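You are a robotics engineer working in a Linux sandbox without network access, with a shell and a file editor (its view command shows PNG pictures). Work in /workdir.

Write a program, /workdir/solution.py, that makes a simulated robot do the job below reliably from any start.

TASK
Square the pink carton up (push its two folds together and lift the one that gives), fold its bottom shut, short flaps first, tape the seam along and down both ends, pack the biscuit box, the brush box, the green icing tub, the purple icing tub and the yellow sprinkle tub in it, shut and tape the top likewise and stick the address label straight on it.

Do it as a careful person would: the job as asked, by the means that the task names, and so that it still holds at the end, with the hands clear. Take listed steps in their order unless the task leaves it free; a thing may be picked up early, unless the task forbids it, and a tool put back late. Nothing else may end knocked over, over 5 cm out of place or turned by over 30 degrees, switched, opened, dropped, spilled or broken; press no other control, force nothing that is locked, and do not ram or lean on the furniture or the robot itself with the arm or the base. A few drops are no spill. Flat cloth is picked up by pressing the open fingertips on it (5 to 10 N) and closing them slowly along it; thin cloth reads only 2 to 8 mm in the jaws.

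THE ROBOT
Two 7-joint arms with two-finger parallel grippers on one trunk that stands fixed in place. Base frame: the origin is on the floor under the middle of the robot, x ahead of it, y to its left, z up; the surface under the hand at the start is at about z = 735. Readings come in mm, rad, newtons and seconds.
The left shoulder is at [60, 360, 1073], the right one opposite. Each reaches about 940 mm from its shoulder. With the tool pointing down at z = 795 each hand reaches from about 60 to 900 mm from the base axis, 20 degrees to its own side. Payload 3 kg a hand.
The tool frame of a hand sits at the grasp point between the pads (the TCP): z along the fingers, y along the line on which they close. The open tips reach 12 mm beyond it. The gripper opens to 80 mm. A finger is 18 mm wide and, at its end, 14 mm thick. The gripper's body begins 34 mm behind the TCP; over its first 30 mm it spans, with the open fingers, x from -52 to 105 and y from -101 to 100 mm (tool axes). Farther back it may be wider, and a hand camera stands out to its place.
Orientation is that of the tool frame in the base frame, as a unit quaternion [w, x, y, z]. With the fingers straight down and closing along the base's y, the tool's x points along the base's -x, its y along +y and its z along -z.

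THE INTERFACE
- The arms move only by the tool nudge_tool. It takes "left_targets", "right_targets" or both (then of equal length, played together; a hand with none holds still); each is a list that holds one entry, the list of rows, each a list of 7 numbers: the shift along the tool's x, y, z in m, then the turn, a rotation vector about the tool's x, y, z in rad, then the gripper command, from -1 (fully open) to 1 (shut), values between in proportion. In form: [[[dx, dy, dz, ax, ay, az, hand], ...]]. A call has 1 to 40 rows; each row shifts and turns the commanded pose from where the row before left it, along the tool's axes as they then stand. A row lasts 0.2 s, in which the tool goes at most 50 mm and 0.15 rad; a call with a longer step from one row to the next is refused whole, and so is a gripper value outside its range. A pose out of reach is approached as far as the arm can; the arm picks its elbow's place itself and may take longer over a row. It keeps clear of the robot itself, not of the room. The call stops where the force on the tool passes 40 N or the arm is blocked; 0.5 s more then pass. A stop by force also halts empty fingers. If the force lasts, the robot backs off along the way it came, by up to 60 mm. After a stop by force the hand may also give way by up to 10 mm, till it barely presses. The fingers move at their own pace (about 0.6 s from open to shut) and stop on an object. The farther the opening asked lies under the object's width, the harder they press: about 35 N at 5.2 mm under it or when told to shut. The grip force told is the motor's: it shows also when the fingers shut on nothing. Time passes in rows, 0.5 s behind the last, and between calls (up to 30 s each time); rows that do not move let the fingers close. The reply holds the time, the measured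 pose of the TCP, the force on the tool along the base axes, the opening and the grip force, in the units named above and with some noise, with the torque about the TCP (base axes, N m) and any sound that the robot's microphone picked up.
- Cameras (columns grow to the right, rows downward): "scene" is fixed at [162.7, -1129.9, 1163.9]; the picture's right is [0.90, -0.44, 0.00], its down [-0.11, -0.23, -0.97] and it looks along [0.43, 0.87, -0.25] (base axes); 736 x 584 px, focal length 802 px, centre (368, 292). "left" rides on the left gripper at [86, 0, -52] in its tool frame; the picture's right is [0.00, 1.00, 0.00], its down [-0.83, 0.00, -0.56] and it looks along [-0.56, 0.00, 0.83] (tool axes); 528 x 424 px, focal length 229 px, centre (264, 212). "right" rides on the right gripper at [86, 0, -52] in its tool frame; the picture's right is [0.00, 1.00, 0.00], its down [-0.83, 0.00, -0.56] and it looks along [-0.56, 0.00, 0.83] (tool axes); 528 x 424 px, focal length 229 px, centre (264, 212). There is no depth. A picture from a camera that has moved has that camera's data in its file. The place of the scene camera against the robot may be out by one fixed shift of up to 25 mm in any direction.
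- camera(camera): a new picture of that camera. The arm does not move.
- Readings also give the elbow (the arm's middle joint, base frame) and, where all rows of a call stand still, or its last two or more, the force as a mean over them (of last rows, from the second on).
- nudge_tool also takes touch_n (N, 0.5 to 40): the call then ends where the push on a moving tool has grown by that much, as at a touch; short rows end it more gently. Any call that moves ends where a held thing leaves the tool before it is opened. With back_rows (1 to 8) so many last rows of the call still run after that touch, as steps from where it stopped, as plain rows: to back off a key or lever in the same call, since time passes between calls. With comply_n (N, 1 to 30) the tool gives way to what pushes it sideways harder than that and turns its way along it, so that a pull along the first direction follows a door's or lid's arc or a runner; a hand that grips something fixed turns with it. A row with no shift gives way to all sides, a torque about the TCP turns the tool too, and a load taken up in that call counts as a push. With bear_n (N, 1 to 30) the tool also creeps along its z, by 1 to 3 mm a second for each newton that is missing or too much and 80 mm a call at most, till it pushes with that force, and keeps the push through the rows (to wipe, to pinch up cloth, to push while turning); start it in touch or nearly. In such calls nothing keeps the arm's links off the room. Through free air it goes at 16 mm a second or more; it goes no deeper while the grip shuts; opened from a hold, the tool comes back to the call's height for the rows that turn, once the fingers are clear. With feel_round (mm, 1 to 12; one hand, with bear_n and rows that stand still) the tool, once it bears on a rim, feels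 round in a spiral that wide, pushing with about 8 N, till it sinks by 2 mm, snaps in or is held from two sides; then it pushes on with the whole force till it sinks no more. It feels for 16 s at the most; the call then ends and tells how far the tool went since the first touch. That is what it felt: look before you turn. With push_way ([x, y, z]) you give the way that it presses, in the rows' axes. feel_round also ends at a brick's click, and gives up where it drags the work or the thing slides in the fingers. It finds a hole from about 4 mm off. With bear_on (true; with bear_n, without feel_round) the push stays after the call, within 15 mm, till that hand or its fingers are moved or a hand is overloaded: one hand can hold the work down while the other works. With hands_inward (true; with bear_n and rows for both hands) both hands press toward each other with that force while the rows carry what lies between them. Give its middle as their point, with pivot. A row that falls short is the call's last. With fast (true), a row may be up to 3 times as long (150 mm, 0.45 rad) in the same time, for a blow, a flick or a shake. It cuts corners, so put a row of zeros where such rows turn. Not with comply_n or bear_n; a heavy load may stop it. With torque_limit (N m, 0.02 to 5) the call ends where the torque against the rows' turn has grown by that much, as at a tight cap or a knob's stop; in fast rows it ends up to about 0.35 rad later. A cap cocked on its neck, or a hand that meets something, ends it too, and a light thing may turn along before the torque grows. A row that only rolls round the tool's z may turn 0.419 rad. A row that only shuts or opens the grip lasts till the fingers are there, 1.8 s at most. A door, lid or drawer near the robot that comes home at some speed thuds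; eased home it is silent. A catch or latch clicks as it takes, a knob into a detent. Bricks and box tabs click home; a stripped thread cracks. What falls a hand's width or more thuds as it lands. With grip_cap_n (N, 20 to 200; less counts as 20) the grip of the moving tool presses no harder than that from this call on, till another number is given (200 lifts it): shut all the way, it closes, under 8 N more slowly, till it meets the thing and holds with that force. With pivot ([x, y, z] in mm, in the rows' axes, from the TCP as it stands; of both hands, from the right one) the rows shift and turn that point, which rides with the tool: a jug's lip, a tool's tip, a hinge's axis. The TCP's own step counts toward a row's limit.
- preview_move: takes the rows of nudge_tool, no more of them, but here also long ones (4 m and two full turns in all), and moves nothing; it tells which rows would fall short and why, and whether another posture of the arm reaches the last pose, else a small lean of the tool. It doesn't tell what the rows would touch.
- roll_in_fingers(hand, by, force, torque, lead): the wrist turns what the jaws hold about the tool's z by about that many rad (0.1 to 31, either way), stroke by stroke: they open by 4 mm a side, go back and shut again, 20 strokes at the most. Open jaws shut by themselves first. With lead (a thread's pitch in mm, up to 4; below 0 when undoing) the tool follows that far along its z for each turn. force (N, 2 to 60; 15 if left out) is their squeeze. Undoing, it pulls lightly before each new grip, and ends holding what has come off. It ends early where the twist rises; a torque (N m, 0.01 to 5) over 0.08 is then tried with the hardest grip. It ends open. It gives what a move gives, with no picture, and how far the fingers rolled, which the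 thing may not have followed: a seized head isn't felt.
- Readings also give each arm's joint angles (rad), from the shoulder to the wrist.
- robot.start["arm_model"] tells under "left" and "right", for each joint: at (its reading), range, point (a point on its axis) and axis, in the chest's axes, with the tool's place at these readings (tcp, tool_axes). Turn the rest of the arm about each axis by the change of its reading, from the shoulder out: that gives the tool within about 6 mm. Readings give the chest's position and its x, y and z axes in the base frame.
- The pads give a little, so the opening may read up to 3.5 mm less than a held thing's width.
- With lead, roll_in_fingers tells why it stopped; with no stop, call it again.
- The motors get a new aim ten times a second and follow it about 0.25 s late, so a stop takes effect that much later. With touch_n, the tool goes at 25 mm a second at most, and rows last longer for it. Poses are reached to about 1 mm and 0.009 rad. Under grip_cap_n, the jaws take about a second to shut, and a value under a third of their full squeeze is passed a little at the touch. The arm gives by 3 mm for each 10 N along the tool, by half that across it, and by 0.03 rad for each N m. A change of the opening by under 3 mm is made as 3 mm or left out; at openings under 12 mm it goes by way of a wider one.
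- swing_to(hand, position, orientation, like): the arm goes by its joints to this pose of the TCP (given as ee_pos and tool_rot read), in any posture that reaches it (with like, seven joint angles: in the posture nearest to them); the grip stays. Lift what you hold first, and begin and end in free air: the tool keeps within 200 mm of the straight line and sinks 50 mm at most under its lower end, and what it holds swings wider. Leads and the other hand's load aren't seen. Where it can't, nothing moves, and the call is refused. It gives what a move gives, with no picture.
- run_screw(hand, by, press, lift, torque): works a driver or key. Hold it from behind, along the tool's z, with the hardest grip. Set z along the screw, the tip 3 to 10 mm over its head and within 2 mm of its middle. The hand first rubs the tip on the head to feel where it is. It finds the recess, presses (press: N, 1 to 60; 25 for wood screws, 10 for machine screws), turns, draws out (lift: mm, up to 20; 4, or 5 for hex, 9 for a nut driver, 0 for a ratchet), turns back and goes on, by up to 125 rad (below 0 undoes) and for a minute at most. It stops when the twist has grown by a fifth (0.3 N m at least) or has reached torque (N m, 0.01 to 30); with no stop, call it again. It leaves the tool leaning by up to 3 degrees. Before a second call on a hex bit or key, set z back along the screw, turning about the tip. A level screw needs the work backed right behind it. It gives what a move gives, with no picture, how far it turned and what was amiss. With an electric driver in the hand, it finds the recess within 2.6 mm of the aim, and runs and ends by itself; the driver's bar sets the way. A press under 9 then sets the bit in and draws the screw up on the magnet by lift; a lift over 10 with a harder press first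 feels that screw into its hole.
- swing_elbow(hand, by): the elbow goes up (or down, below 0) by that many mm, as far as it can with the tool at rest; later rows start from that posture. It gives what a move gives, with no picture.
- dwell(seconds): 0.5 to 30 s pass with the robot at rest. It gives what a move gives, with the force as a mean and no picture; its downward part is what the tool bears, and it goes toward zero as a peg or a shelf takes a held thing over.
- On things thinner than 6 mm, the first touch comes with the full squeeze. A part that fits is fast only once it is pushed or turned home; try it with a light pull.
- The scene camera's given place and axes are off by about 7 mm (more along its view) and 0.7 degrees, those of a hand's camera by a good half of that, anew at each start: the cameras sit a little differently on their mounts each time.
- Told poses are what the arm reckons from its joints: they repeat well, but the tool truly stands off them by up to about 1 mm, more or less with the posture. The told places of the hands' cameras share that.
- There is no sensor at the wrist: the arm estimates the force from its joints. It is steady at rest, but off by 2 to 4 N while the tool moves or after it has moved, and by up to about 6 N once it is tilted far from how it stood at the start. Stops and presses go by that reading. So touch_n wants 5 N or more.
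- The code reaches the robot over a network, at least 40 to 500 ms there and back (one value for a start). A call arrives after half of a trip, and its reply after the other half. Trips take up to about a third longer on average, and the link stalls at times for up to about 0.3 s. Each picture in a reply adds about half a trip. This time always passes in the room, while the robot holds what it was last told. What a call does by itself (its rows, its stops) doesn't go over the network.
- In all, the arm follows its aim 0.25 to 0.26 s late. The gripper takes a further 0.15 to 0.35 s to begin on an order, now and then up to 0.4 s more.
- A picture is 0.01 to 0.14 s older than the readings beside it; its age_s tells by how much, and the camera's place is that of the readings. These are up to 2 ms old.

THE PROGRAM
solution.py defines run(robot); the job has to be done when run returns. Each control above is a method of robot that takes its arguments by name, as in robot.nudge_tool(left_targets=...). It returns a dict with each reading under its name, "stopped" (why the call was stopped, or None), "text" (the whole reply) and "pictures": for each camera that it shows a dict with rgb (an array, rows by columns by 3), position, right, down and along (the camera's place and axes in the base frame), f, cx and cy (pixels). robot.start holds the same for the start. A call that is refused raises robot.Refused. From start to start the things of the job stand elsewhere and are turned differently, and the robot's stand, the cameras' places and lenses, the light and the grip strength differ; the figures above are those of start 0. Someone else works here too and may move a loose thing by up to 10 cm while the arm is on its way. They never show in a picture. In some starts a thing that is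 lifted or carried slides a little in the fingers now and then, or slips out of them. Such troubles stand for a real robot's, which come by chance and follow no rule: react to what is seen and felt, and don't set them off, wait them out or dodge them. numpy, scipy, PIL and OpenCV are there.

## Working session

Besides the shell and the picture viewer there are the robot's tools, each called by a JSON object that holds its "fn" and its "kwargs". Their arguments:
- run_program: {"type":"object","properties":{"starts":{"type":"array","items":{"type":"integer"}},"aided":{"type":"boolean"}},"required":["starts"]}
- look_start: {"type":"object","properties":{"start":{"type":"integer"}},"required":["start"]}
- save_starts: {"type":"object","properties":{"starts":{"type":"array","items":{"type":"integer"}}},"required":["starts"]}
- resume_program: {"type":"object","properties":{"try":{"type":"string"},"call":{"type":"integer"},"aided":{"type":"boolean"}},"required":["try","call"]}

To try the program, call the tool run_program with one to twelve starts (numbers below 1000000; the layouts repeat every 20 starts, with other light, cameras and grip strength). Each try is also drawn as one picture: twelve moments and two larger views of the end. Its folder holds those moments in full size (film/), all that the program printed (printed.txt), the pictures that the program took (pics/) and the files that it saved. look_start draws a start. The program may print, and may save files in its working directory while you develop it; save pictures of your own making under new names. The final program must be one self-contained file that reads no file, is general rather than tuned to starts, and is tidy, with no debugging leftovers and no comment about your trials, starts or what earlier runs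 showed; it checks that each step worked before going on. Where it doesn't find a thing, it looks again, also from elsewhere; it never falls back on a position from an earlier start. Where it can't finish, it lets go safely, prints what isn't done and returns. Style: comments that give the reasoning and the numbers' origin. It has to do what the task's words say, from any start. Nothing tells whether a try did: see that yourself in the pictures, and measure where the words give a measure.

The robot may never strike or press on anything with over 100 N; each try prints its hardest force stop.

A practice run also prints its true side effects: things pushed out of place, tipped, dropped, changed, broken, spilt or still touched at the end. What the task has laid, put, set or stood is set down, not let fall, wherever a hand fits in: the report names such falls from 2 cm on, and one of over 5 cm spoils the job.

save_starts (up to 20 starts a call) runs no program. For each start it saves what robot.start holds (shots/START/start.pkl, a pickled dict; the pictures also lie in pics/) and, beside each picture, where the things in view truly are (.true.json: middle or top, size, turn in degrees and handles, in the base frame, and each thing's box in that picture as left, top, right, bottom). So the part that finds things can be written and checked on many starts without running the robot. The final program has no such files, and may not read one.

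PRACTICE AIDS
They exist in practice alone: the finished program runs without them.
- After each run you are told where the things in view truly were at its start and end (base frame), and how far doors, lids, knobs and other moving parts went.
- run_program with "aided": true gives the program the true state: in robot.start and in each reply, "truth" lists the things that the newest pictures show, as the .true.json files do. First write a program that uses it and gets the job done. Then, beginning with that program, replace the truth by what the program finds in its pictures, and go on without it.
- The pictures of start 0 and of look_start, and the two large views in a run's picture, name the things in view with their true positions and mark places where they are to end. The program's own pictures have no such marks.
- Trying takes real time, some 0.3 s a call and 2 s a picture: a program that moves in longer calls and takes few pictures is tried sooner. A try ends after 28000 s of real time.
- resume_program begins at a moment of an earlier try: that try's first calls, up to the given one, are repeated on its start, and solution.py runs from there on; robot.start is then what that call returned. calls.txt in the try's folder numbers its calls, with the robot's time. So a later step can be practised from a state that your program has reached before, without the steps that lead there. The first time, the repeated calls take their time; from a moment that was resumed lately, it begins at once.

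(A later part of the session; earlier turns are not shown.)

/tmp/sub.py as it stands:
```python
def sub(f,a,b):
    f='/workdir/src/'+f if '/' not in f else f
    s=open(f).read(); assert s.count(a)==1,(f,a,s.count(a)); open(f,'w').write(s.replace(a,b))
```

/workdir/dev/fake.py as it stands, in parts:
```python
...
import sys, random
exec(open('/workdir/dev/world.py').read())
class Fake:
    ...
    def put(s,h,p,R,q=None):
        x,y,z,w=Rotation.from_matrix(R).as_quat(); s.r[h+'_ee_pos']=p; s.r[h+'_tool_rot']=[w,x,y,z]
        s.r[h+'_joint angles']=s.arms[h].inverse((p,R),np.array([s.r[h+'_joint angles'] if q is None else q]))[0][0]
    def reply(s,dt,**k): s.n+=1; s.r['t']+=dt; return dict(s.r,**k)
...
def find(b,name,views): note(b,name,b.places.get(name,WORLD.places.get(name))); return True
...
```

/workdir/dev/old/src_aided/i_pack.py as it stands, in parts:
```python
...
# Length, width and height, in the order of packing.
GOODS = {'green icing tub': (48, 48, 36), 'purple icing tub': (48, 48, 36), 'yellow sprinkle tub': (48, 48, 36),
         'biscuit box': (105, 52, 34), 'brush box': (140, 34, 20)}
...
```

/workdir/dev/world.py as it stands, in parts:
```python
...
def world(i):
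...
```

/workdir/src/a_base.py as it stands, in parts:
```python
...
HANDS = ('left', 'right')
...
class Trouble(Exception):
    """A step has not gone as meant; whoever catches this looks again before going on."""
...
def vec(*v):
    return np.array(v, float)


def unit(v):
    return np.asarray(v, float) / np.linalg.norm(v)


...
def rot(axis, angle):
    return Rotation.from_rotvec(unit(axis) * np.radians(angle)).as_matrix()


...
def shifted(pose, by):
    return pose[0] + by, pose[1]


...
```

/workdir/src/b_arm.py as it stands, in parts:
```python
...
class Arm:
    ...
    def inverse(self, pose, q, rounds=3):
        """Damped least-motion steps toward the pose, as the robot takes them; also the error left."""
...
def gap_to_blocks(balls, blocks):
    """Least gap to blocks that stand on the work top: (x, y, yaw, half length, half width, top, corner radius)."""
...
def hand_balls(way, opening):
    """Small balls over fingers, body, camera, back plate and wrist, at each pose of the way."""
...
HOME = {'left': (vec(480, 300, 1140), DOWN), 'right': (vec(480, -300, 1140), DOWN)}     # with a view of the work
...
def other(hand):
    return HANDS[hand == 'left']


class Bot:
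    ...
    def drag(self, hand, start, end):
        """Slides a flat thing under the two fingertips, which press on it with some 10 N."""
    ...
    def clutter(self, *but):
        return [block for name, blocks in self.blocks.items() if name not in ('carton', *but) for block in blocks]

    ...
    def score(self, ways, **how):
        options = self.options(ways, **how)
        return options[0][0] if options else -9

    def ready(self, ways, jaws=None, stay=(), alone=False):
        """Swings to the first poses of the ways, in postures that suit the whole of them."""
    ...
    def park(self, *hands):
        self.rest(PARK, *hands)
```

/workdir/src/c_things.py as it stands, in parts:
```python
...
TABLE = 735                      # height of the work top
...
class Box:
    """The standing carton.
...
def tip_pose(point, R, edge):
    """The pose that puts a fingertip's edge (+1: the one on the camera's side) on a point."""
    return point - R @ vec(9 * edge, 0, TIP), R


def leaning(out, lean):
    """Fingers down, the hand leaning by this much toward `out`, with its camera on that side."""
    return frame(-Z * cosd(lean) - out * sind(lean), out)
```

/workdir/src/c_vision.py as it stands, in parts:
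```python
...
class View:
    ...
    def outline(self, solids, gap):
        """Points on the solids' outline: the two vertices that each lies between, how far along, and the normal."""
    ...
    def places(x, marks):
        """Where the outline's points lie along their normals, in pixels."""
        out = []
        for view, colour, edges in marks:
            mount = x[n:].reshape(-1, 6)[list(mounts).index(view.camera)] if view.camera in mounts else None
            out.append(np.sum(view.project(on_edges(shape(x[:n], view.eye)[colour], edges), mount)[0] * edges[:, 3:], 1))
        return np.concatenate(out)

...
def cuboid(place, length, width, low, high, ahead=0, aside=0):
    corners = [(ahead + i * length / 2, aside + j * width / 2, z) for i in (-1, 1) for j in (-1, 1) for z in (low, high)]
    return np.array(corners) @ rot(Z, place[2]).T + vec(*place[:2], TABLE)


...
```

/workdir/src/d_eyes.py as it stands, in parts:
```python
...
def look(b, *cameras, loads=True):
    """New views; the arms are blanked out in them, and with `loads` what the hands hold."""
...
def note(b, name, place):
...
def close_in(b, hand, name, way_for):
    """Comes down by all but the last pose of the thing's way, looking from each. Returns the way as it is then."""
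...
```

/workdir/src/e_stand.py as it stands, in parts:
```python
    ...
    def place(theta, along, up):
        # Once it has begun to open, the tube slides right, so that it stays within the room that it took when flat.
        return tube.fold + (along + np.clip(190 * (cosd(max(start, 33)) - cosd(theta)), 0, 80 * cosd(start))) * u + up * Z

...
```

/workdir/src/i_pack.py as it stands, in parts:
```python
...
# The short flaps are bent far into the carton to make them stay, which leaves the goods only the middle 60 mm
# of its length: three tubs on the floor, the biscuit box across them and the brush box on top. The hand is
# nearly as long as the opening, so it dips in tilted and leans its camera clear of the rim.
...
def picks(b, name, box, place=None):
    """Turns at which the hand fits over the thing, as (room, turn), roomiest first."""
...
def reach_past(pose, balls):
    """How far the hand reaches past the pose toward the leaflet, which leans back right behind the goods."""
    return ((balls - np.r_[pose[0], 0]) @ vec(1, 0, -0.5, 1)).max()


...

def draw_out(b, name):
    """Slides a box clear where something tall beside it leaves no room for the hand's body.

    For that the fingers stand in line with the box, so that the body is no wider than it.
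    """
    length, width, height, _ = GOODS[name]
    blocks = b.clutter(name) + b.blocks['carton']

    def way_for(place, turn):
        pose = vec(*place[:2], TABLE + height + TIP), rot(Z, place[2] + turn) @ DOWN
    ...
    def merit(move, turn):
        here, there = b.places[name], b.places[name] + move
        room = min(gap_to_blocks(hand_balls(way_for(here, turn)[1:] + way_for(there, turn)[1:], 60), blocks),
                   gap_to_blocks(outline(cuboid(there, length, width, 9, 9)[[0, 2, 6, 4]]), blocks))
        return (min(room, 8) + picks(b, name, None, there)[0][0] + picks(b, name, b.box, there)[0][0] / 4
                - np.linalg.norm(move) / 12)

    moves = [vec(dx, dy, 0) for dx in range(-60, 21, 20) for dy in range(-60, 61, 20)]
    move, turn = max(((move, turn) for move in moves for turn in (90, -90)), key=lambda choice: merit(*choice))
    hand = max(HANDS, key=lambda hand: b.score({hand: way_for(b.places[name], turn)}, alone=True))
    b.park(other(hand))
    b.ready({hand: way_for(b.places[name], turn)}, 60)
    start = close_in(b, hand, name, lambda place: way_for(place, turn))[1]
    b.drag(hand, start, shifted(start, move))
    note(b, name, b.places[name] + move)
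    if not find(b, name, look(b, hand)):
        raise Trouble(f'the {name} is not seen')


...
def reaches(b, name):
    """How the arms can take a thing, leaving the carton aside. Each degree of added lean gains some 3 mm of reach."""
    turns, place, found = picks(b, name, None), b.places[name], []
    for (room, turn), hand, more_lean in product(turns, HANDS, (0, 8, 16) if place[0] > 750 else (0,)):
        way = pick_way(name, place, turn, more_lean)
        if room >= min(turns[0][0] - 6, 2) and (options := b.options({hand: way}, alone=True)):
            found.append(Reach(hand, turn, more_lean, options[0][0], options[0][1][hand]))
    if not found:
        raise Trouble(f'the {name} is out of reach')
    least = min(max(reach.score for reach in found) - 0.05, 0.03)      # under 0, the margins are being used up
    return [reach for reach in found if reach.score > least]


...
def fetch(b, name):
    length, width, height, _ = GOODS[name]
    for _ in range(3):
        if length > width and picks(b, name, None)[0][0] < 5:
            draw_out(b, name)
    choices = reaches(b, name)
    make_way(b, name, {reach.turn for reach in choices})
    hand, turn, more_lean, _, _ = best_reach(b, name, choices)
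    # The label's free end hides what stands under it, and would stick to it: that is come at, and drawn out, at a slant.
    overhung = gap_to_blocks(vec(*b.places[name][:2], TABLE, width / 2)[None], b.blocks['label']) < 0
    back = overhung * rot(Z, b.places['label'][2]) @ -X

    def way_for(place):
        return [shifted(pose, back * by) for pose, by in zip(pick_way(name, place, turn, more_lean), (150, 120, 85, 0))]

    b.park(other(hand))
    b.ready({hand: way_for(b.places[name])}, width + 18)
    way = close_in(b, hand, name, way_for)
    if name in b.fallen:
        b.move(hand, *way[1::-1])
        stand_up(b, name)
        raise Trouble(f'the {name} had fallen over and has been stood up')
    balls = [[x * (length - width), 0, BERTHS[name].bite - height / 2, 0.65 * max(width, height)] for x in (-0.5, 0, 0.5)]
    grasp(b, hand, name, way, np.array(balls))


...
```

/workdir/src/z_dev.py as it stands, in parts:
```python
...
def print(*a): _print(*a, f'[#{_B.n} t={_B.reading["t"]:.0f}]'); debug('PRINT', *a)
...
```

```bash
cd /workdir; cat > /tmp/p7.py <<'EOF'
exec(open('/tmp/sub.py').read())
sub('i_pack.py', '''    move, turn = max(((move, turn) for move in moves for turn in (90, -90)), key=lambda choice: merit(*choice))
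    hand = max(HANDS, key=lambda hand: b.score({hand: way_for(b.places[name], turn)}, alone=True))
    b.park(other(hand))
    b.ready({hand: way_for(b.places[name], turn)}, 60)
    start = close_in(b, hand, name, lambda place: way_for(place, turn))[1]
    b.drag(hand, start, shifted(start, move))
    note(b, name, b.places[name] + move)
    if not find(b, name, look(b, hand)):
        raise Trouble(f'the {name} is not seen')
''', '''    move, turn = max(product(moves, (90, -90)), key=lambda choice: merit(*choice))
    hand = max(HANDS, key=lambda hand: b.score({hand: way_for(b.places[name], turn)}, alone=True))
    slide_by(b, hand, name, lambda place: way_for(place, turn), 60, move)


def from_shoulder(b, place):
    """The level way from the nearer shoulder to a place. An upright hand reaches 795 mm along it, one leaning out 885."""
    return (place - b.arms[HANDS[int(place[1] < 0)]].points[0]) * vec(1, 1, 0)


def draw_near(b, name):
    """Slides a thing that lies too far out toward the robot, with the hand leaning out to it."""
    length, width, height, _ = GOODS[name]
    here, blocks = b.places[name], b.clutter(name) + b.blocks['carton']
    hand = HANDS[int(here[1] < 0)]

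    def way_for(place, turn, lean, side):
        out = rot(Z, turn) @ unit(from_shoulder(b, place))
        pose = tip_pose(vec(*place[:2], TABLE + height) - out * width / 5, leaning(-side * out, side * lean), side)
        return [shifted(pose, 150 * Z - 80 * out), shifted(pose, 45 * Z), pose]

    def merit(how, move):
        way, there = way_for(here, *how), here + move
        balls = hand_balls([*way, shifted(way[2], move / 2), shifted(way[2], move)], 16)
        passed = np.vstack([outline(cuboid(here + move * k, length, width, 9, 9)[[0, 2, 6, 4]]) for k in (0.5, 1)])
        room = min(gap_to_blocks(balls, blocks), gap_to_blocks(passed, blocks), 8) + min(picks(b, name, None, there)[0][0], 8) / 2
        return (room + 100 * min(scores[how], 0.1) - max(np.linalg.norm(from_shoulder(b, there)) - 775, 0) / 3
                - reach_past(way[2], hand_balls(way[2:], 16)) / 20 - np.linalg.norm(move) / 50)

    scores = {how: b.score({hand: way_for(here, *how)}, alone=True) for how in product((-25, 0, 25), (22, 32, 42), (1, -1))}
    moves = [vec(dx, dy, 0) for dx in range(-120, -19, 20) for dy in range(-40, 41, 20)]
    how, move = max(product(scores, moves), key=lambda choice: merit(*choice))
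    slide_by(b, hand, name, lambda place: way_for(place, *how), 16, move)
''')
sub('i_pack.py', '''def draw_out(b, name):
''', '''def slide_by(b, hand, name, way_for, opening, move):
    """Comes down on top of a thing by this way and slides it along the work top."""
    b.park(other(hand))
    b.ready({hand: way_for(b.places[name])}, opening)
    start = close_in(b, hand, name, way_for)[-1]
    b.drag(hand, start, shifted(start, move))
    note(b, name, b.places[name] + move)
    if not find(b, name, look(b, hand)):
        raise Trouble(f'the {name} is not seen')


def draw_out(b, name):
''')
sub('i_pack.py', '''    if not found:
        raise Trouble(f'the {name} is out of reach')
    least = min(max(reach.score for reach in found) - 0.05, 0.03)      # under 0, the margins are being used up
''', '''    least = min(max((reach.score for reach in found), default=0) - 0.05, 0.03)     # under 0, margins are being used up
''')
sub('i_pack.py', '''        if length > width and picks(b, name, None)[0][0] < 5:
            draw_out(b, name)
    choices = reaches(b, name)
''', '''        if np.linalg.norm(from_shoulder(b, b.places[name])) > 790 and all(reach.score < 0 for reach in reaches(b, name)):
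            draw_near(b, name)
        elif length > width and picks(b, name, None)[0][0] < 5:
            draw_out(b, name)
        else:
            break
    if not (choices := reaches(b, name)):
        raise Trouble(f'the {name} is out of reach')
''')
EOF
python3 /tmp/p7.py; cat > /tmp/r2.py <<'EOF'
exec(open('/workdir/dev/world.py').read())
def slide_by(b,hand,name,way_for,opening,move):
    way=way_for(b.places[name]); blocks=b.clutter(name)+b.blocks['carton']
    print('   slide',hand,move,'z',way[-1][1][:,2].round(2),'x',way[-1][1][:,0].round(2),'score',round(b.score({hand:way},alone=True),2),'room',round(gap_to_blocks(hand_balls([way[-1],shifted(way[-1],move)],opening),blocks)))
    note(b,name,b.places[name]+move)
for i,name,pl,bx in ((8,'biscuit box',(886,92,107),(513,-124)),(0,'biscuit box',(882,61,-54),(510,-55)),(17,'biscuit box',(900,60,-101),(570,-55)),(11,'biscuit box',(930,70,-22),(570,-55)),(17,'brush box',(860,-10,-102),(570,-55)),(4,'biscuit box',(860,119,-30),(510,-55)),(17,'green icing tub',(880,-190,0),(570,-55))):
    b=world(i); note(b,name,vec(*pl)); b.box=Box(*bx,90,True,0,(-72,)*4); b.blocks['carton']=b.box.blocks()
    for n in list(GOODS)[:list(GOODS).index(name)]: b.blocks.pop(n)
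    for h in HANDS:
        q=b.arms[h].inverse(HOME[h],b.arms[h].zero[None],30)[0][0]; b.reading[h+'_joint angles']=q; b.aim[h]=HOME[h]
    t=time.time(); length,width,_,_=GOODS[name]; print(i,name,pl)
    for _ in range(3):
        if np.linalg.norm(from_shoulder(b, b.places[name])) > 790 and all(reach.score < 0 for reach in reaches(b, name)): draw_near(b,name)
        elif length > width and picks(b, name, None)[0][0] < 5: print('  out'); draw_out(b,name)
        else: break
    print('  ->',b.places[name],[(r.hand[0],r.turn,r.more_lean,round(float(r.score),2)) for r in reaches(b,name)][:5],picks(b,name,None)[:1],round(time.time()-t))
EOF
OMP_NUM_THREADS=1 python3 /tmp/r2.py
```

```text
8 biscuit box (886, 92, 107)
   slide left [-100.  -40.    0.] z [ 0.5 -0.2 -0.8] x [-0.8  0.3 -0.5] score 0.15 room 4
  -> [786.  52. 107.] [('l', 180, 0, 0.19), ('l', 180, 8, 0.26), ('l', 180, 16, 0.31)] [(np.float64(10.110117872875648), 180)] 3
0 biscuit box (882, 61, -54)
   slide left [-120.    0.    0.] z [ 0.5 -0.2 -0.8] x [-0.8  0.3 -0.5] score 0.11 room -6
  -> [762.  61. -54.] [('l', 180, 0, -0.3)] [(15, 180)] 2
17 biscuit box (900, 60, -101)
   slide left [-80.  40.   0.] z [ 0.5 -0.5 -0.7] x [ 0.5 -0.5  0.7] score -0.02 room 0
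   slide left [-20.  20.   0.] z [ 0.4  0.  -0.9] x [-0.9 -0.1 -0.4] score 0.37 room 0
  -> [ 800.  120. -101.] [('l', 180, 0, 0.16), ('l', 180, 8, 0.09)] [(15, 180)] 5
11 biscuit box (930, 70, -22)
   slide left [-80.  40.   0.] z [ 0.6 -0.2 -0.7] x [ 0.7 -0.2  0.7] score -0.35 room 10
  -> [850. 110. -22.] [('l', 0, 0, 0.12), ('l', 0, 8, 0.21), ('l', 0, 16, 0.24)] [(15, 180)] 3
17 brush box (860, -10, -102)
   slide right [-20. -40.   0.] z [ 0.5  0.2 -0.8] x [0.8 0.3 0.5] score 0.04 room 12
   slide right [-20. -40.   0.] z [ 0.3  0.1 -0.9] x [0.9 0.3 0.4] score 0.18 room 9
  -> [ 820.  -90. -102.] [('r', 180, 16, 0.11)] [(15, 180)] 5
4 biscuit box (860, 119, -30)
  -> [860. 119. -30.] [('l', 0, 0, 0.05), ('l', 0, 8, 0.16), ('l', 0, 16, 0.18)] [(15, 180)] 1
17 green icing tub (880, -190, 0)
  -> [ 880. -190.    0.] [('r', 345, 0, 0.12), ('r', 345, 8, 0.19), ('r', 345, 16, 0.21), ('r', 330, 0, 0.05), ('r', 330, 8, 0.13)] [(15, 345)] 10
```

```bash
cd /workdir; ls; wc -l src/*; cat dev/b.sh; cat src/i_pack.py
```

```text
__pycache__
dev
pics
runs
shots
solution.py
src
start0
v
   108 src/a_base.py
   435 src/b_arm.py
    80 src/c_things.py
   306 src/c_vision.py
   196 src/d_eyes.py
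   127 src/e_stand.py
   146 src/f_flaps.py
   149 src/g_carry.py
   271 src/h_tape.py
   299 src/i_pack.py
   118 src/j_label.py
    45 src/k_main.py
   105 src/z_dev.py
  2385 total
#!/bin/bash
# b.sh final | b.sh [experiment]
cd /workdir
if [ "$1" = final ]; then cat src/[a-y]_*.py > solution.py; else cat src/[a-z]_*.py ${1:+dev/$1.py} > solution.py; fi
python3 -m py_compile solution.py


# ---------------------------------------------------------------- packing

# The short flaps are bent far into the carton to make them stay, which leaves the goods only the middle 60 mm
# of its length: three tubs on the floor, the biscuit box across them and the brush box on top. The hand is
# nearly as long as the opening, so it dips in tilted and leans its camera clear of the rim.
# `bite` is the TCP's height as a thing is taken and `depth` as it is let go, both above the work top: taken by its
# top, a thing hangs as deep into the carton as can be.
Berth = namedtuple('Berth', 'along across bite depth tilt lean')
BERTHS = dict(zip(GOODS, (Berth(-14, 36, 37, 61, 14, 20), Berth(-14, -36, 37, 61, 14, 20), Berth(18, 0, 37, 61, 14, 14),
                          Berth(0, 0, 32, 75, 0, 14), Berth(0, 0, 15, 93, 0, 0))))


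def pick_way(name, place, turn, more_lean=0):
    pose = vec(*place[:2], TABLE + BERTHS[name].bite), leaning(rot(Z, place[2] + turn) @ X, -BERTHS[name].lean - more_lean)
    drawn_back = np.clip(place[0] - 720, 0, 150) * X       # far out, the arm does not reach as high
    return [shifted(pose, 240 * Z - drawn_back), *(shifted(pose, Z * rise) for rise in (140, 45, 0))]


def stow_way(name, box, side):
    berth = BERTHS[name]
    R = rot(np.cross(box.s * (np.sign(berth.along) or 1), Z), berth.tilt) @ leaning(box.f * side, -berth.lean)
    return [(box.foot(up) + berth.along * box.s + berth.across * box.f, R) for up in (265, 165, berth.depth)]


def stow_side(b, name, hand):
    """To which side of the carton the hand's camera is best turned, as (score, side)."""
    sides = [np.sign(BERTHS[name].across)] if BERTHS[name].across else (-1, 1)
    return max((b.score({hand: stow_way(name, b.box, side)}, alone=True), side) for side in sides)


def picks(b, name, box, place=None):
    """Turns at which the hand fits over the thing, as (room, turn), roomiest first."""
    length, width, _, _ = GOODS[name]
    place, blocks = b.places[name] if place is None else place, b.clutter(name)
    if box:                                                # with its splayed flaps
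        blocks += [(*box.rim[:2], box.yaw, *halves, box.rim[2] + 35, 0) for halves in ((END + 72, 78), (END, 78 + 72))]
    return sorted(((min(gap_to_blocks(hand_balls(pick_way(name, place, turn)[3:], width + 18), blocks), 15), turn)
                   for turn in range(0, 360, 15 if length == width else 180)), reverse=True)


def reach_past(pose, balls):
    """How far the hand reaches past the pose toward the leaflet, which leans back right behind the goods."""
    return ((balls - np.r_[pose[0], 0]) @ vec(1, 0, -0.5, 1)).max()


def grasp(b, hand, name, way, balls):
    """Comes down the last of the way, takes the thing and lifts it."""
    b.move(hand, way[2])
    if b.move(hand, way[3], step=5, touch_n=8) and b.aim[hand][0][2] > way[3][0][2] + 3:
        raise Trouble(f'the hand meets something above the {name}')
    b.take(hand, name, GOODS[name][1], balls)
    b.move(hand, *way[2::-1], step=25)


def set_back(b, hand):
    """Sets down what the hand holds, where and as it was taken."""
    if hand in b.held:
        grip = b.held[hand].grip
        b.ready({hand: [shifted(grip, 200 * Z), grip]})
        b.move(hand, shifted(grip, 30 * Z), step=20)
        b.move(hand, grip, step=5, touch_n=7)
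        b.let_go(hand, min(b.get(hand, 'grip_width') + 16, 80))
        b.shift(hand, 200 * Z, step=20)


def slide_by(b, hand, name, way_for, opening, move):
    """Comes down on top of a thing by this way and slides it along the work top."""
    b.park(other(hand))
    b.ready({hand: way_for(b.places[name])}, opening)
    start = close_in(b, hand, name, way_for)[-1]
    b.drag(hand, start, shifted(start, move))
    note(b, name, b.places[name] + move)
    if not find(b, name, look(b, hand)):
        raise Trouble(f'the {name} is not seen')


def draw_out(b, name):
    """Slides a box clear where something tall beside it leaves no room for the hand's body.

    For that the fingers stand in line with the box, so that the body is no wider than it.
    """
    length, width, height, _ = GOODS[name]
    blocks = b.clutter(name) + b.blocks['carton']

    def way_for(place, turn):
        pose = vec(*place[:2], TABLE + height + TIP), rot(Z, place[2] + turn) @ DOWN
        return [shifted(pose, Z * rise) for rise in (220, 0)]

    def merit(move, turn):
        here, there = b.places[name], b.places[name] + move
        room = min(gap_to_blocks(hand_balls(way_for(here, turn)[1:] + way_for(there, turn)[1:], 60), blocks),
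                   gap_to_blocks(outline(cuboid(there, length, width, 9, 9)[[0, 2, 6, 4]]), blocks))
        return (min(room, 8) + picks(b, name, None, there)[0][0] + picks(b, name, b.box, there)[0][0] / 4
                - np.linalg.norm(move) / 12)

    moves = [vec(dx, dy, 0) for dx in range(-60, 21, 20) for dy in range(-60, 61, 20)]
    move, turn = max(product(moves, (90, -90)), key=lambda choice: merit(*choice))
    hand = max(HANDS, key=lambda hand: b.score({hand: way_for(b.places[name], turn)}, alone=True))
    slide_by(b, hand, name, lambda place: way_for(place, turn), 60, move)


def from_shoulder(b, place):
    """The level way from the nearer shoulder to a place. An upright hand reaches 795 mm along it, one leaning out 885."""
    return (place - b.arms[HANDS[int(place[1] < 0)]].points[0]) * vec(1, 1, 0)


def draw_near(b, name):
    """Slides a thing that lies too far out toward the robot, with the hand leaning out to it."""
    length, width, height, _ = GOODS[name]
    here, blocks = b.places[name], b.clutter(name) + b.blocks['carton']
    hand = HANDS[int(here[1] < 0)]

    def way_for(place, turn, lean, side):
        out = rot(Z, turn) @ unit(from_shoulder(b, place))
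        pose = tip_pose(vec(*place[:2], TABLE + height) - out * width / 5, leaning(-side * out, side * lean), side)
        return [shifted(pose, 150 * Z - 80 * out), shifted(pose, 45 * Z), pose]

    def merit(how, move):
        way, there = way_for(here, *how), here + move
        balls = hand_balls([*way, shifted(way[2], move / 2), shifted(way[2], move)], 16)
        passed = np.vstack([outline(cuboid(here + move * k, length, width, 9, 9)[[0, 2, 6, 4]]) for k in (0.5, 1)])
        room = min(gap_to_blocks(balls, blocks), gap_to_blocks(passed, blocks), 8) + min(picks(b, name, None, there)[0][0], 8) / 2
        return (room + 100 * min(scores[how], 0.1) - max(np.linalg.norm(from_shoulder(b, there)) - 775, 0) / 3
                - reach_past(way[2], hand_balls(way[2:], 16)) / 20 - np.linalg.norm(move) / 50)

    scores = {how: b.score({hand: way_for(here, *how)}, alone=True) for how in product((-25, 0, 25), (22, 32, 42), (1, -1))}
    moves = [vec(dx, dy, 0) for dx in range(-120, -19, 20) for dy in range(-40, 41, 20)]
    how, move = max(product(scores, moves), key=lambda choice: merit(*choice))
    slide_by(b, hand, name, lambda place: way_for(place, *how), 16, move)


def stand_up(b, name):
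    """Takes a fallen tub by its round sides and tips it toward its base. From 37 degrees on it comes upright by itself.

    It is tipped by 65. With the camera on the lid's side or on the other, these leans keep the hand off the work top.
    """
    leans, yaw = {1: (15, -50), -1: (-38, 27)}, b.fallen[name]
    blocks = b.clutter(name) + b.blocks['carton']

    def way_for(place, yaw, side, stage):
        R = leaning(side * rot(Z, yaw) @ X, leans[side][stage])
        return [(vec(*place[:2], TABLE + 24 + rise) - 5 * R[:, 2], R) for rise in (200, 120, 55, 0)]

    def merit(hand, way):
        balls, crossing = hand_balls(way[2:], 66), max(-b.arms[hand].side * way[0][0][1], 0)
        return (min(b.score({hand: way}, alone=True), 0.25) + min(gap_to_blocks(balls, blocks), 12) / 30
                - reach_past(way[3], balls) / 500 - crossing / 1500)

    hand, side = max(product(HANDS, leans), key=lambda c: merit(c[0], way_for(b.places[name], yaw, c[1], 0)))
    spots = product((b.places[name], b.taken[name]), range(-135, 181, 45))
    spot, turn = max(spots, key=lambda c: merit(hand, way_for(*c, side, 1)) - abs(wrap(c[1] - yaw)) / 1500)
    b.park(other(hand))
    b.ready({hand: way_for(b.places[name], yaw, side, 0)}, 66)
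    grasp(b, hand, name, close_in(b, hand, name, lambda place: way_for(place, yaw, side, 0)), np.array([[0, 0, 5, 30]]))
    way = way_for(spot, turn, side, 1)
    try:
        b.ready({hand: way})
        b.check_hold(hand)
        b.move(hand, way[2], step=20)
        if b.move(hand, way[3], step=5, touch_n=7) and b.aim[hand][0][2] > way[3][0][2] + 10:
            raise Trouble(f'the hand meets something as it stands the {name} up')
    except Trouble:
        b.withdraw()
        set_back(b, hand)
        raise
    b.let_go(hand, 70)
    note(b, name, spot)
    b.move(hand, way[0], step=20)


Reach = namedtuple('Reach', 'hand turn more_lean score posture')


def reaches(b, name):
    """How the arms can take a thing, leaving the carton aside. Each degree of added lean gains some 3 mm of reach."""
    turns, place, found = picks(b, name, None), b.places[name], []
    for (room, turn), hand, more_lean in product(turns, HANDS, (0, 8, 16) if place[0] > 750 else (0,)):
        way = pick_way(name, place, turn, more_lean)
        if room >= min(turns[0][0] - 6, 2) and (options := b.options({hand: way}, alone=True)):
            found.append(Reach(hand, turn, more_lean, options[0][0], options[0][1][hand]))
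    least = min(max((reach.score for reach in found), default=0) - 0.05, 0.03)     # under 0, margins are being used up
    return [reach for reach in found if reach.score > least]


def make_way(b, name, turns):
    """Slides the carton away from a thing where the hand does not fit between at any of these turns."""
    later = [good for good in GOODS if good not in (name, *b.packed)]

    def room(box):
        return max(room for room, turn in picks(b, name, box) if turn in turns)

    def merit(box):
        passed = [Box(x, y, 90, True) for x, y in ((box.rim[0], b.box.rim[1]), box.rim[:2])]
        if min(gap_to_blocks(footprint(at), b.clutter()) for at in passed) < 8:
            return -np.inf
        return (3 * min(room(box), 10) + sum(min(picks(b, good, box)[0][0], 10) for good in later)
                - np.abs(box.rim - b.box.rim).sum() / 25)

    if room(b.box) < 8:
        x, y, _ = b.box.rim
        xs = [x, *np.arange(x - 25, max(b.edge + 70, 320), -25)]
        shove(b, max((Box(x, y + dy, 90, True) for x in xs for dy in range(-100, 101, 25)), key=merit))


def best_reach(b, name, choices):
    """Of those that leave the hand room, the one that suits the arm best, also for stowing the thing."""
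    rooms = {turn: room for room, turn in picks(b, name, b.box)}
    stowing = {hand: stow_side(b, name, hand)[0] for hand in HANDS}

    def merit(reach):
        hand, turn, more_lean, score, q = reach
        ease, way = min(score, stowing[hand], 0.3), pick_way(name, b.places[name], turn, more_lean)
        # An elbow that is swung far aside sweeps the hand wide on the way.
        swing = np.abs(q - b.get(hand, 'joint angles')).max() + 8 * max(abs(q[1] * np.sin(q[2])) - 0.4, 0)
        past = reach_past(way[3], hand_balls(way[3:], GOODS[name][1] + 18))
        return ease + 3 * min(ease - 0.1, 0) + rooms[turn] / 30 - swing / 50 - past / 250 - more_lean / 35

    least = min(max(rooms[reach.turn] for reach in choices) - 3, 8)
    return max((reach for reach in choices if rooms[reach.turn] >= least), key=merit)


def fetch(b, name):
    length, width, height, _ = GOODS[name]
    for _ in range(3):
        if np.linalg.norm(from_shoulder(b, b.places[name])) > 790 and all(reach.score < 0 for reach in reaches(b, name)):
            draw_near(b, name)
        elif length > width and picks(b, name, None)[0][0] < 5:
            draw_out(b, name)
        else:
            break
    if not (choices := reaches(b, name)):
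        raise Trouble(f'the {name} is out of reach')
    make_way(b, name, {reach.turn for reach in choices})
    hand, turn, more_lean, _, _ = best_reach(b, name, choices)
    # The label's free end hides what stands under it, and would stick to it: that is come at, and drawn out, at a slant.
    overhung = gap_to_blocks(vec(*b.places[name][:2], TABLE, width / 2)[None], b.blocks['label']) < 0
    back = overhung * rot(Z, b.places['label'][2]) @ -X

    def way_for(place):
        return [shifted(pose, back * by) for pose, by in zip(pick_way(name, place, turn, more_lean), (150, 120, 85, 0))]

    b.park(other(hand))
    b.ready({hand: way_for(b.places[name])}, width + 18)
    way = close_in(b, hand, name, way_for)
    if name in b.fallen:
        b.move(hand, *way[1::-1])
        stand_up(b, name)
        raise Trouble(f'the {name} had fallen over and has been stood up')
    balls = [[x * (length - width), 0, BERTHS[name].bite - height / 2, 0.65 * max(width, height)] for x in (-0.5, 0, 0.5)]
    grasp(b, hand, name, way, np.array(balls))


def stow(b, hand):
    name = b.held[hand].name
    width, side = GOODS[name][1], stow_side(b, name, hand)[1]
    b.check_hold(hand)
    b.ready({hand: stow_way(name, b.box, side)})
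    way = stow_way(name, see_carton(b), side)
    b.move(hand, *way[:2])
    b.check_hold(hand)
    b.move(hand, shifted(way[2], 50 * Z), step=15)
    if b.move(hand, way[2], step=5, touch_n=7) and b.aim[hand][0][2] > way[2][0][2] + 24:
        raise Trouble(f'the {name} does not go in')
    b.let_go(hand, width + 8)
    b.move(hand, way[1], step=15)
    b.move(hand, way[0])


def lies_inside(b, name, views):
    """Whether a good part of the thing's top is seen in the carton; walls and shade may hide the rest."""
    length, width, height, colour = GOODS[name]
    berth = BERTHS[name]
    level = b.box.foot(min(berth.depth - berth.bite, 6 if length == width else 99) + height)
    points = level + grid(np.arange(-96, 97, 4), np.arange(-68, 69, 4), 0) @ rot(Z, b.box.yaw).T
    return max(np.prod(view.share(colour, points)) for view in views) * 4 * 4 > 0.15 * length * width


def pack(b, name):
    if not b.held:
        # What has slipped out of the hand and is not seen on the work top may have dropped in.
        if name not in b.blocks or b.box.surrounds(b.places[name]):
            b.home()
            if lies_inside(b, name, look(b, *HANDS)):
                b.blocks.pop(name, None)
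                return b.packed.append(name)
        fetch(b, name)
    hand, = b.held
    stow(b, hand)
    if not lies_inside(b, name, look(b, hand)):
        raise Trouble(f'the {name} is not seen in the carton')
    b.packed.append(name)


def shut_top(b):
    if max(b.box.flaps.values()) < -30:
        shove(b, work_place(b, True))
    shut(b)
```

```bash
cd /workdir; cat src/h_tape.py; cat /tmp/r2.py
```

```text
# ---------------------------------------------------------------- taping
# The gun's axes: origin in the middle of the handle, x toward the roller, y toward the blade's side.

GUN_GRIP, GUN_ROLLER, HANDLE_WIDTH = vec(55, 0, 0), vec(235.7, -30.1, 0), 22
GUN_TO_TOOL = rot(Y, -17) @ DOWN       # held near the roll, to spare the grip; the lean keeps the hand's body off it
GUN_BALLS = np.array([[*((vec(x, y, 0) - GUN_GRIP) @ GUN_TO_TOOL), r]
                      for x, y, r in ((-45, 0, 22), (-5, 0, 22), (133, 27, 58), (215, -15, 40))])
NEAR, TOP, FAR = 4, 10, 76             # how far the handle leads on the right end wall, the top and the left end wall


def gun_way(place):
    axes = rot(Z, place[2])
    pose = vec(*place[:2], TABLE + 29) + axes @ GUN_GRIP, axes @ GUN_TO_TOOL
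    return [shifted(pose, Z * rise) for rise in (250, 120, 55, 0)]


def take_gun(b):
    b.ready({'right': gun_way(b.places['tape gun'])}, 50)
    way = close_in(b, 'right', 'tape gun', lambda place: gun_way(place)[1:])
    b.move('right', way[1], shifted(way[2], 30 * Z), step=15)
    if b.move('right', way[2], step=5, still=2, touch_n=10):
        raise Trouble('the fingers meet something beside the handle')
    b.take('right', 'tape gun', HANDLE_WIDTH, GUN_BALLS)
    if b.gun_place is None:
        b.gun_place = b.places['tape gun']
    b.shift('right', 20 * Z, step=4)
    b.shift('right', 230 * Z, step=25)


def gun_slide(b):
    """How far the gun has slid between the pads, as `slid` takes it."""
    b.check_hold('right')
    _, place, grip = b.held['right']
    views, (p, R) = look(b, 'scene', 'left', loads=False), b.pose('right')

    def shape(slide, eye):
        q, Q = slid(grip, slide)
        return {colour: [(solid - q) @ Q @ R.T + p for solid in solids] for colour, solids in gun_shape(place, eye).items()}

    # Mostly it turns a little; but while it hangs down it may also drop a good way before the pads catch it again.
    back = -GUN_TO_TOOL[0, ::2]
    for guesses in ([vec(0, 0, turn) for turn in (0, 8, -8)], [vec(*(by * back), 0) for by in (25, 50, 75, 100)]):
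        if (slide := best_fit(views, shape, guesses, vec(5, 3, 5), 0.2)[0]) is not None:
            return slide
    return np.zeros(3)


def put_gun_back(b):
    place = b.gun_place
    b.park('left')
    b.ready({'right': gun_way(place)})
    slide = gun_slide(b)
    way = [slid(pose, slide) for pose in gun_way(place)]
    b.move('right', way[1], shifted(way[3], 30 * Z), step=20)
    b.move('right', shifted(way[3], 2 * Z), step=3, still=2, touch_n=12)
    b.let_go('right', 50)
    note(b, 'tape gun', place)
    b.gun_place = None
    b.move('right', way[1], step=10)
    b.move('right', way[0])


def tidy_gun(b):
    """Fetches a gun that has been dropped back to its place, unless it has landed about there."""
    if 'tape gun' not in b.blocks:
        print('The tape gun has been dropped and is not seen, so it is not put back.')
    elif b.gun_place is not None:
        here, there = (gun_way(place)[-1] for place in (b.places['tape gun'], b.gun_place))
        if steps_between(here, there, 25, 0.2) > 1:
            take_gun(b)
            put_gun_back(b)


def rolling(box, along, up, lean, pry=0):
    """The hand's pose with the roller's middle at this place from the top's middle; the handle leads by `lean`.

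    With `pry` the hand is turned on by that much about its grip. The gun then twists in the jaws, which makes a
    soft spring: a straight push of the stiff arm would shove the light carton away.
    """
    x, y = -box.s * sind(lean) - Z * cosd(lean), Z * sind(lean) - box.s * cosd(lean)
    axes = np.column_stack([x, y, np.cross(x, y)])
    return box.top + box.s * along + Z * up + axes @ (GUN_GRIP - GUN_ROLLER), axes @ rot(Z, -pry) @ GUN_TO_TOOL


def taping_balls(box):
    """The hand and the gun where they come lowest, at the left end wall."""
    way = [rolling(box, *place) for place in ((115, -50, FAR), (117, -48, 55), (160, -48, 45))]
    return np.vstack([hand_balls(way, HANDLE_WIDTH), *(np.c_[p + GUN_BALLS[:, :3] @ R.T, GUN_BALLS[:, 3]] for p, R in way)])


class Strip:
    """One strip of tape: up the right end wall, along the seam and down the left end wall.

    The roller's radius is 13 mm, so it touches the top at up = 13 and the end walls at along = 121.
    Tape is heard to rip off the roll once it sticks, and to snap when the blade cuts it.
    """

    COURSE = ((-170, 130, 0), (-150, -50, NEAR), (-118, -50, NEAR, 6), (-118, -10, NEAR, 16), (-118, 20, NEAR),
              (-95, 20, TOP), (10, 13, TOP), (100, 13, TOP), (98, 15, FAR), (125, 0, FAR), (115, -50, FAR),
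              (117, -48, 36), (160, -48, 45), (160, 45, 35))           # in the rough, for choosing postures
    CLEAR = (-190, 130, 0)                                             # from here the arm can swing freely

    def __init__(self, b):
        self.b, self.slide, self.place = b, np.zeros(3), vec(*self.COURSE[0], 0)

    def course(self, start=0, stop=None):
        return [slid(rolling(self.b.box, *place), self.slide) for place in self.COURSE[start:stop]]

    def go(self, *places, **how):
        """Moves through the places (along, up, lean, pry), turning about the roller on the way."""
        self.b.check_hold('right')
        way = []
        for place in places:
            place, last = np.r_[place, 0][:4], self.place
            n = int(np.abs(place - last)[2:].max() / 4) + 1
            way += [slid(rolling(self.b.box, *(last + (place - last) * k / n)), self.slide) for k in range(1, n + 1)]
            self.place = place
        self.b.move('right', *way, **how)

    def press(self, along, up, most):
        """Presses the roller on in steps of 1.5 mm till the tape takes, or till the push has grown by 14 N."""
        self.b.heard.clear()
        before = self.b.get('right', 'contact_force')
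        for _ in range(int(most / 1.5)):
            self.go(self.place + 1.5 * vec(along, up, 0, 0), step=1.5, still=2)
            if self.b.heard['rip'] or np.linalg.norm(self.b.get('right', 'contact_force') - before) > 14:
                break

    def hold_flaps(self):
        """The left fingers straddle the seam and press both flaps down, with some 10 N, then lean out of the gun's way.

        Steep flaps stand as far apart as the fingers. So the hand comes down rolled and off the middle, to get
        the near finger behind its flap first, and then swerves to do the same for the far one.
        """
        def way_for(box):
            off = max(51 - FLAP * sind(min(box.flaps['far'], box.flaps['near']) - 2), 0)
            return [tip_pose(box.top + 82 * box.s + across * box.f + up * Z, rot(box.s, roll) @ leaning(box.s, lean), 1)
                    for across, up, roll, lean in ((0, 173, 0, 10), (-off, 100, -18, 10), (-off, 66, -18, 10),
                                                   (off, 55, -18, 10), (off / 2, 38, 0, 10), (0, 23, 0, 10),
                                                   (0, -5, 0, 10), (0, -7, 0, 30), (0, -7, 0, 58))]

        b = self.b
        b.ready({'left': way_for(b.box) + way_for(b.box)[-1:] * 6, 'right': self.course(0, 1) * 9 + self.course(1, 7)},
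                80, stay=('right',))
        box = see_carton(b, 'scene', 'left')
        way = way_for(box)
        b.move('left', way[1])
        b.move('left', *way[2:7], step=5, turn=0.08, still=2)
        b.move('left', *way[7:], turn=0.08)
        # A flap that is missed still stands, and shows from the side against the hand; or it has pushed the carton off.
        box.flaps.update(far=90, near=90)
        views, above = look(b, 'scene', 'left'), box.top + grid(np.arange(10, 81, 10), (-45, 45), 35) @ rot(Z, box.yaw).T
        # The card's saturation is 0.3; the white hand takes on up to half of that from it.
        standing = sample(views[0].mask('pink') * views[0].hsv[..., 1], views[0].project(above)[0]).mean(1).max() > 0.22
        if standing or find_carton(b, views) and np.linalg.norm(b.box.rim - box.rim) > 15:
            b.box.flaps.update(far=40, near=40)
            b.move('left', *way[7:5:-1], way[1], step=10, turn=0.08)
            raise Trouble('a flap has slipped past the fingers')
        b.box = box                                        # the look from above was the finer one
        b.jaws('left', 56)

    def up_right_wall(self):
        self.go((-170, 130, 0), (-150, -50, NEAR), step=20)
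        self.slide = gun_slide(self.b)
        self.go((-150, -50, NEAR), (-126, -50, NEAR), step=5, still=3)
        for pry in (1, 2, 3, 4, 6):
            self.go((-121, -50, NEAR, pry), step=3, turn=0.03, still=2)
        for up, pry in ((-40, 7), (-30, 8), (-20, 8.5), (-10, 9)):
            self.go((-121, up, NEAR, pry), step=3, still=2)
        self.go((-123, -10, NEAR), (-126, -8, NEAR), (-124, 20, NEAR), step=4, turn=0.08, still=3)

    def along_seam(self):
        b = self.b
        find_carton(b, look(b, 'scene', 'left'))           # the roller may have pushed it along
        self.go((-96, 20, TOP), step=4, turn=0.08, still=3)
        self.press(0, -1, 21)
        level = self.place[1] - 1
        for along in (-70, -40, 10):
            self.go((along, level, TOP), step=5, still=3)
        b.shift('left', 30 * Z + 20 * b.box.s, step=5)     # by now the tape holds the flaps down
        b.shift('left', 100 * Z + 150 * b.box.s + 100 * X, step=30)
        b.park('left')
        for along in (50, 100):
            self.go((along, level, TOP), step=5, still=3)
        self.go((100, 22, TOP), (98, 24, FAR), step=14, still=3)

    def bear(self):
        """The left hand bears on the far flap, so that the roller has something to press against. Returns its way off."""
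        b, box = self.b, self.b.box
        lean = np.interp(box.rim[0], (500, 570), (20, 7))              # far out, the arm cannot lean the hand so much
        bearing = tip_pose(box.top + 62 * box.f - 10 * box.s - 10 * Z, leaning(rot(Z, 20) @ box.f, lean), 1)
        way = [shifted(bearing, 110 * Z + 40 * box.f), shifted(bearing, 25 * Z), bearing]
        try:
            b.ready({'left': way + [bearing] * 4 + way[:1],
                     'right': self.course(8, 9) * 3 + self.course(9, 13) + self.course(12, 13)}, 80, stay=('right',))
        except Trouble:                                    # a strip half laid is better ended without that help
            return []
        b.move('left', way[1], step=15)
        b.move('left', bearing, step=3, still=2)
        return way[:1]

    def down_left_wall(self):
        b = self.b
        find_carton(b, look(b, 'scene', 'left'))
        way_off = self.bear()
        find_carton(b, look(b, 'scene', 'left'))
        self.go((120, 22, FAR), (130, 6, FAR), (130, -7, FAR), step=3, still=3)
        self.press(-1, 0, 24)
        wall = self.place[0]
        for up in (-18, -28, -38, -48):
            self.go((self.place[0] - 0.5, up, FAR), step=3, still=3)
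        self.cut(wall - 3)
        self.go((135, -48, 45), (160, -48, 45), step=8, still=3)
        b.move('left', *way_off, step=15)
        b.park('left')
        self.go((160, 45, 35), (100, 80, 25), self.CLEAR, step=20)

    def cut(self, along):
        """Rocks the gun back about its roller till the blade meets the tape."""
        self.b.heard.clear()
        for lean in (70, 60, 50, 45, 42, 39, 36, 33, 30, 27, 24):
            self.go((along, -48, lean), step=8, still=3)
            if self.b.heard['snap']:
                break

    def lay(self):
        b = self.b
        b.park('left')
        b.ready({'right': self.course()}, alone=True)
        try:
            self.hold_flaps()
            self.up_right_wall()
            self.along_seam()
            self.down_left_wall()
        except Trouble:
            b.withdraw()
            if b.held:
                b.park('left')
                b.move('right', rolling(b.box, *self.CLEAR), step=20)
            raise


def taped(b):
    """Whether tape is seen all along the seam and down both end walls. Glare may hide it from one of the cameras."""
    b.home()
    views = look(b)
    if not find_carton(b, views):
        raise Trouble('the carton is not seen')
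    box, (scene, left, right) = b.box, views
    seam, down = box.top + np.arange(-100, 101, 5)[:, None] * box.s, box.top - np.arange(12, 40, 3)[:, None] * Z
    return all(max(view.share('orange', points)[1] for view in facing) > 0.7 for points, facing in
               ((seam, views), (down - END * box.s, (scene, right)), (down + END * box.s, (left,))))


def seal(b):
    if b.held:
        put_gun_back(b)
        survey(b)
    if b.box.flaps['far'] > 85:
        if taped(b):
            return tidy_gun(b)
        b.box.flaps.update(far=60, near=60)                # without tape they may have come up again
        see_carton(b)
    shut(b)
    take_gun(b)
    Strip(b).lay()
    put_gun_back(b)
    if not taped(b):
        raise Trouble('the tape does not run along the seam and down both ends')
exec(open('/workdir/dev/world.py').read())
def slide_by(b,hand,name,way_for,opening,move):
    way=way_for(b.places[name]); blocks=b.clutter(name)+b.blocks['carton']
    print('   slide',hand,move,'z',way[-1][1][:,2].round(2),'x',way[-1][1][:,0].round(2),'score',round(b.score({hand:way},alone=True),2),'room',round(gap_to_blocks(hand_balls([way[-1],shifted(way[-1],move)],opening),blocks)))
    note(b,name,b.places[name]+move)
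for i,name,pl,bx in ((8,'biscuit box',(886,92,107),(513,-124)),(0,'biscuit box',(882,61,-54),(510,-55)),(17,'biscuit box',(900,60,-101),(570,-55)),(11,'biscuit box',(930,70,-22),(570,-55)),(17,'brush box',(860,-10,-102),(570,-55)),(4,'biscuit box',(860,119,-30),(510,-55)),(17,'green icing tub',(880,-190,0),(570,-55))):
    b=world(i); note(b,name,vec(*pl)); b.box=Box(*bx,90,True,0,(-72,)*4); b.blocks['carton']=b.box.blocks()
    for n in list(GOODS)[:list(GOODS).index(name)]: b.blocks.pop(n)
    for h in HANDS:
        q=b.arms[h].inverse(HOME[h],b.arms[h].zero[None],30)[0][0]; b.reading[h+'_joint angles']=q; b.aim[h]=HOME[h]
    t=time.time(); length,width,_,_=GOODS[name]; print(i,name,pl)
    for _ in range(3):
        if np.linalg.norm(from_shoulder(b, b.places[name])) > 790 and all(reach.score < 0 for reach in reaches(b, name)): draw_near(b,name)
        elif length > width and picks(b, name, None)[0][0] < 5: print('  out'); draw_out(b,name)
        else: break
    print('  ->',b.places[name],[(r.hand[0],r.turn,r.more_lean,round(float(r.score),2)) for r in reaches(b,name)][:5],picks(b,name,None)[:1],round(time.time()-t))
```

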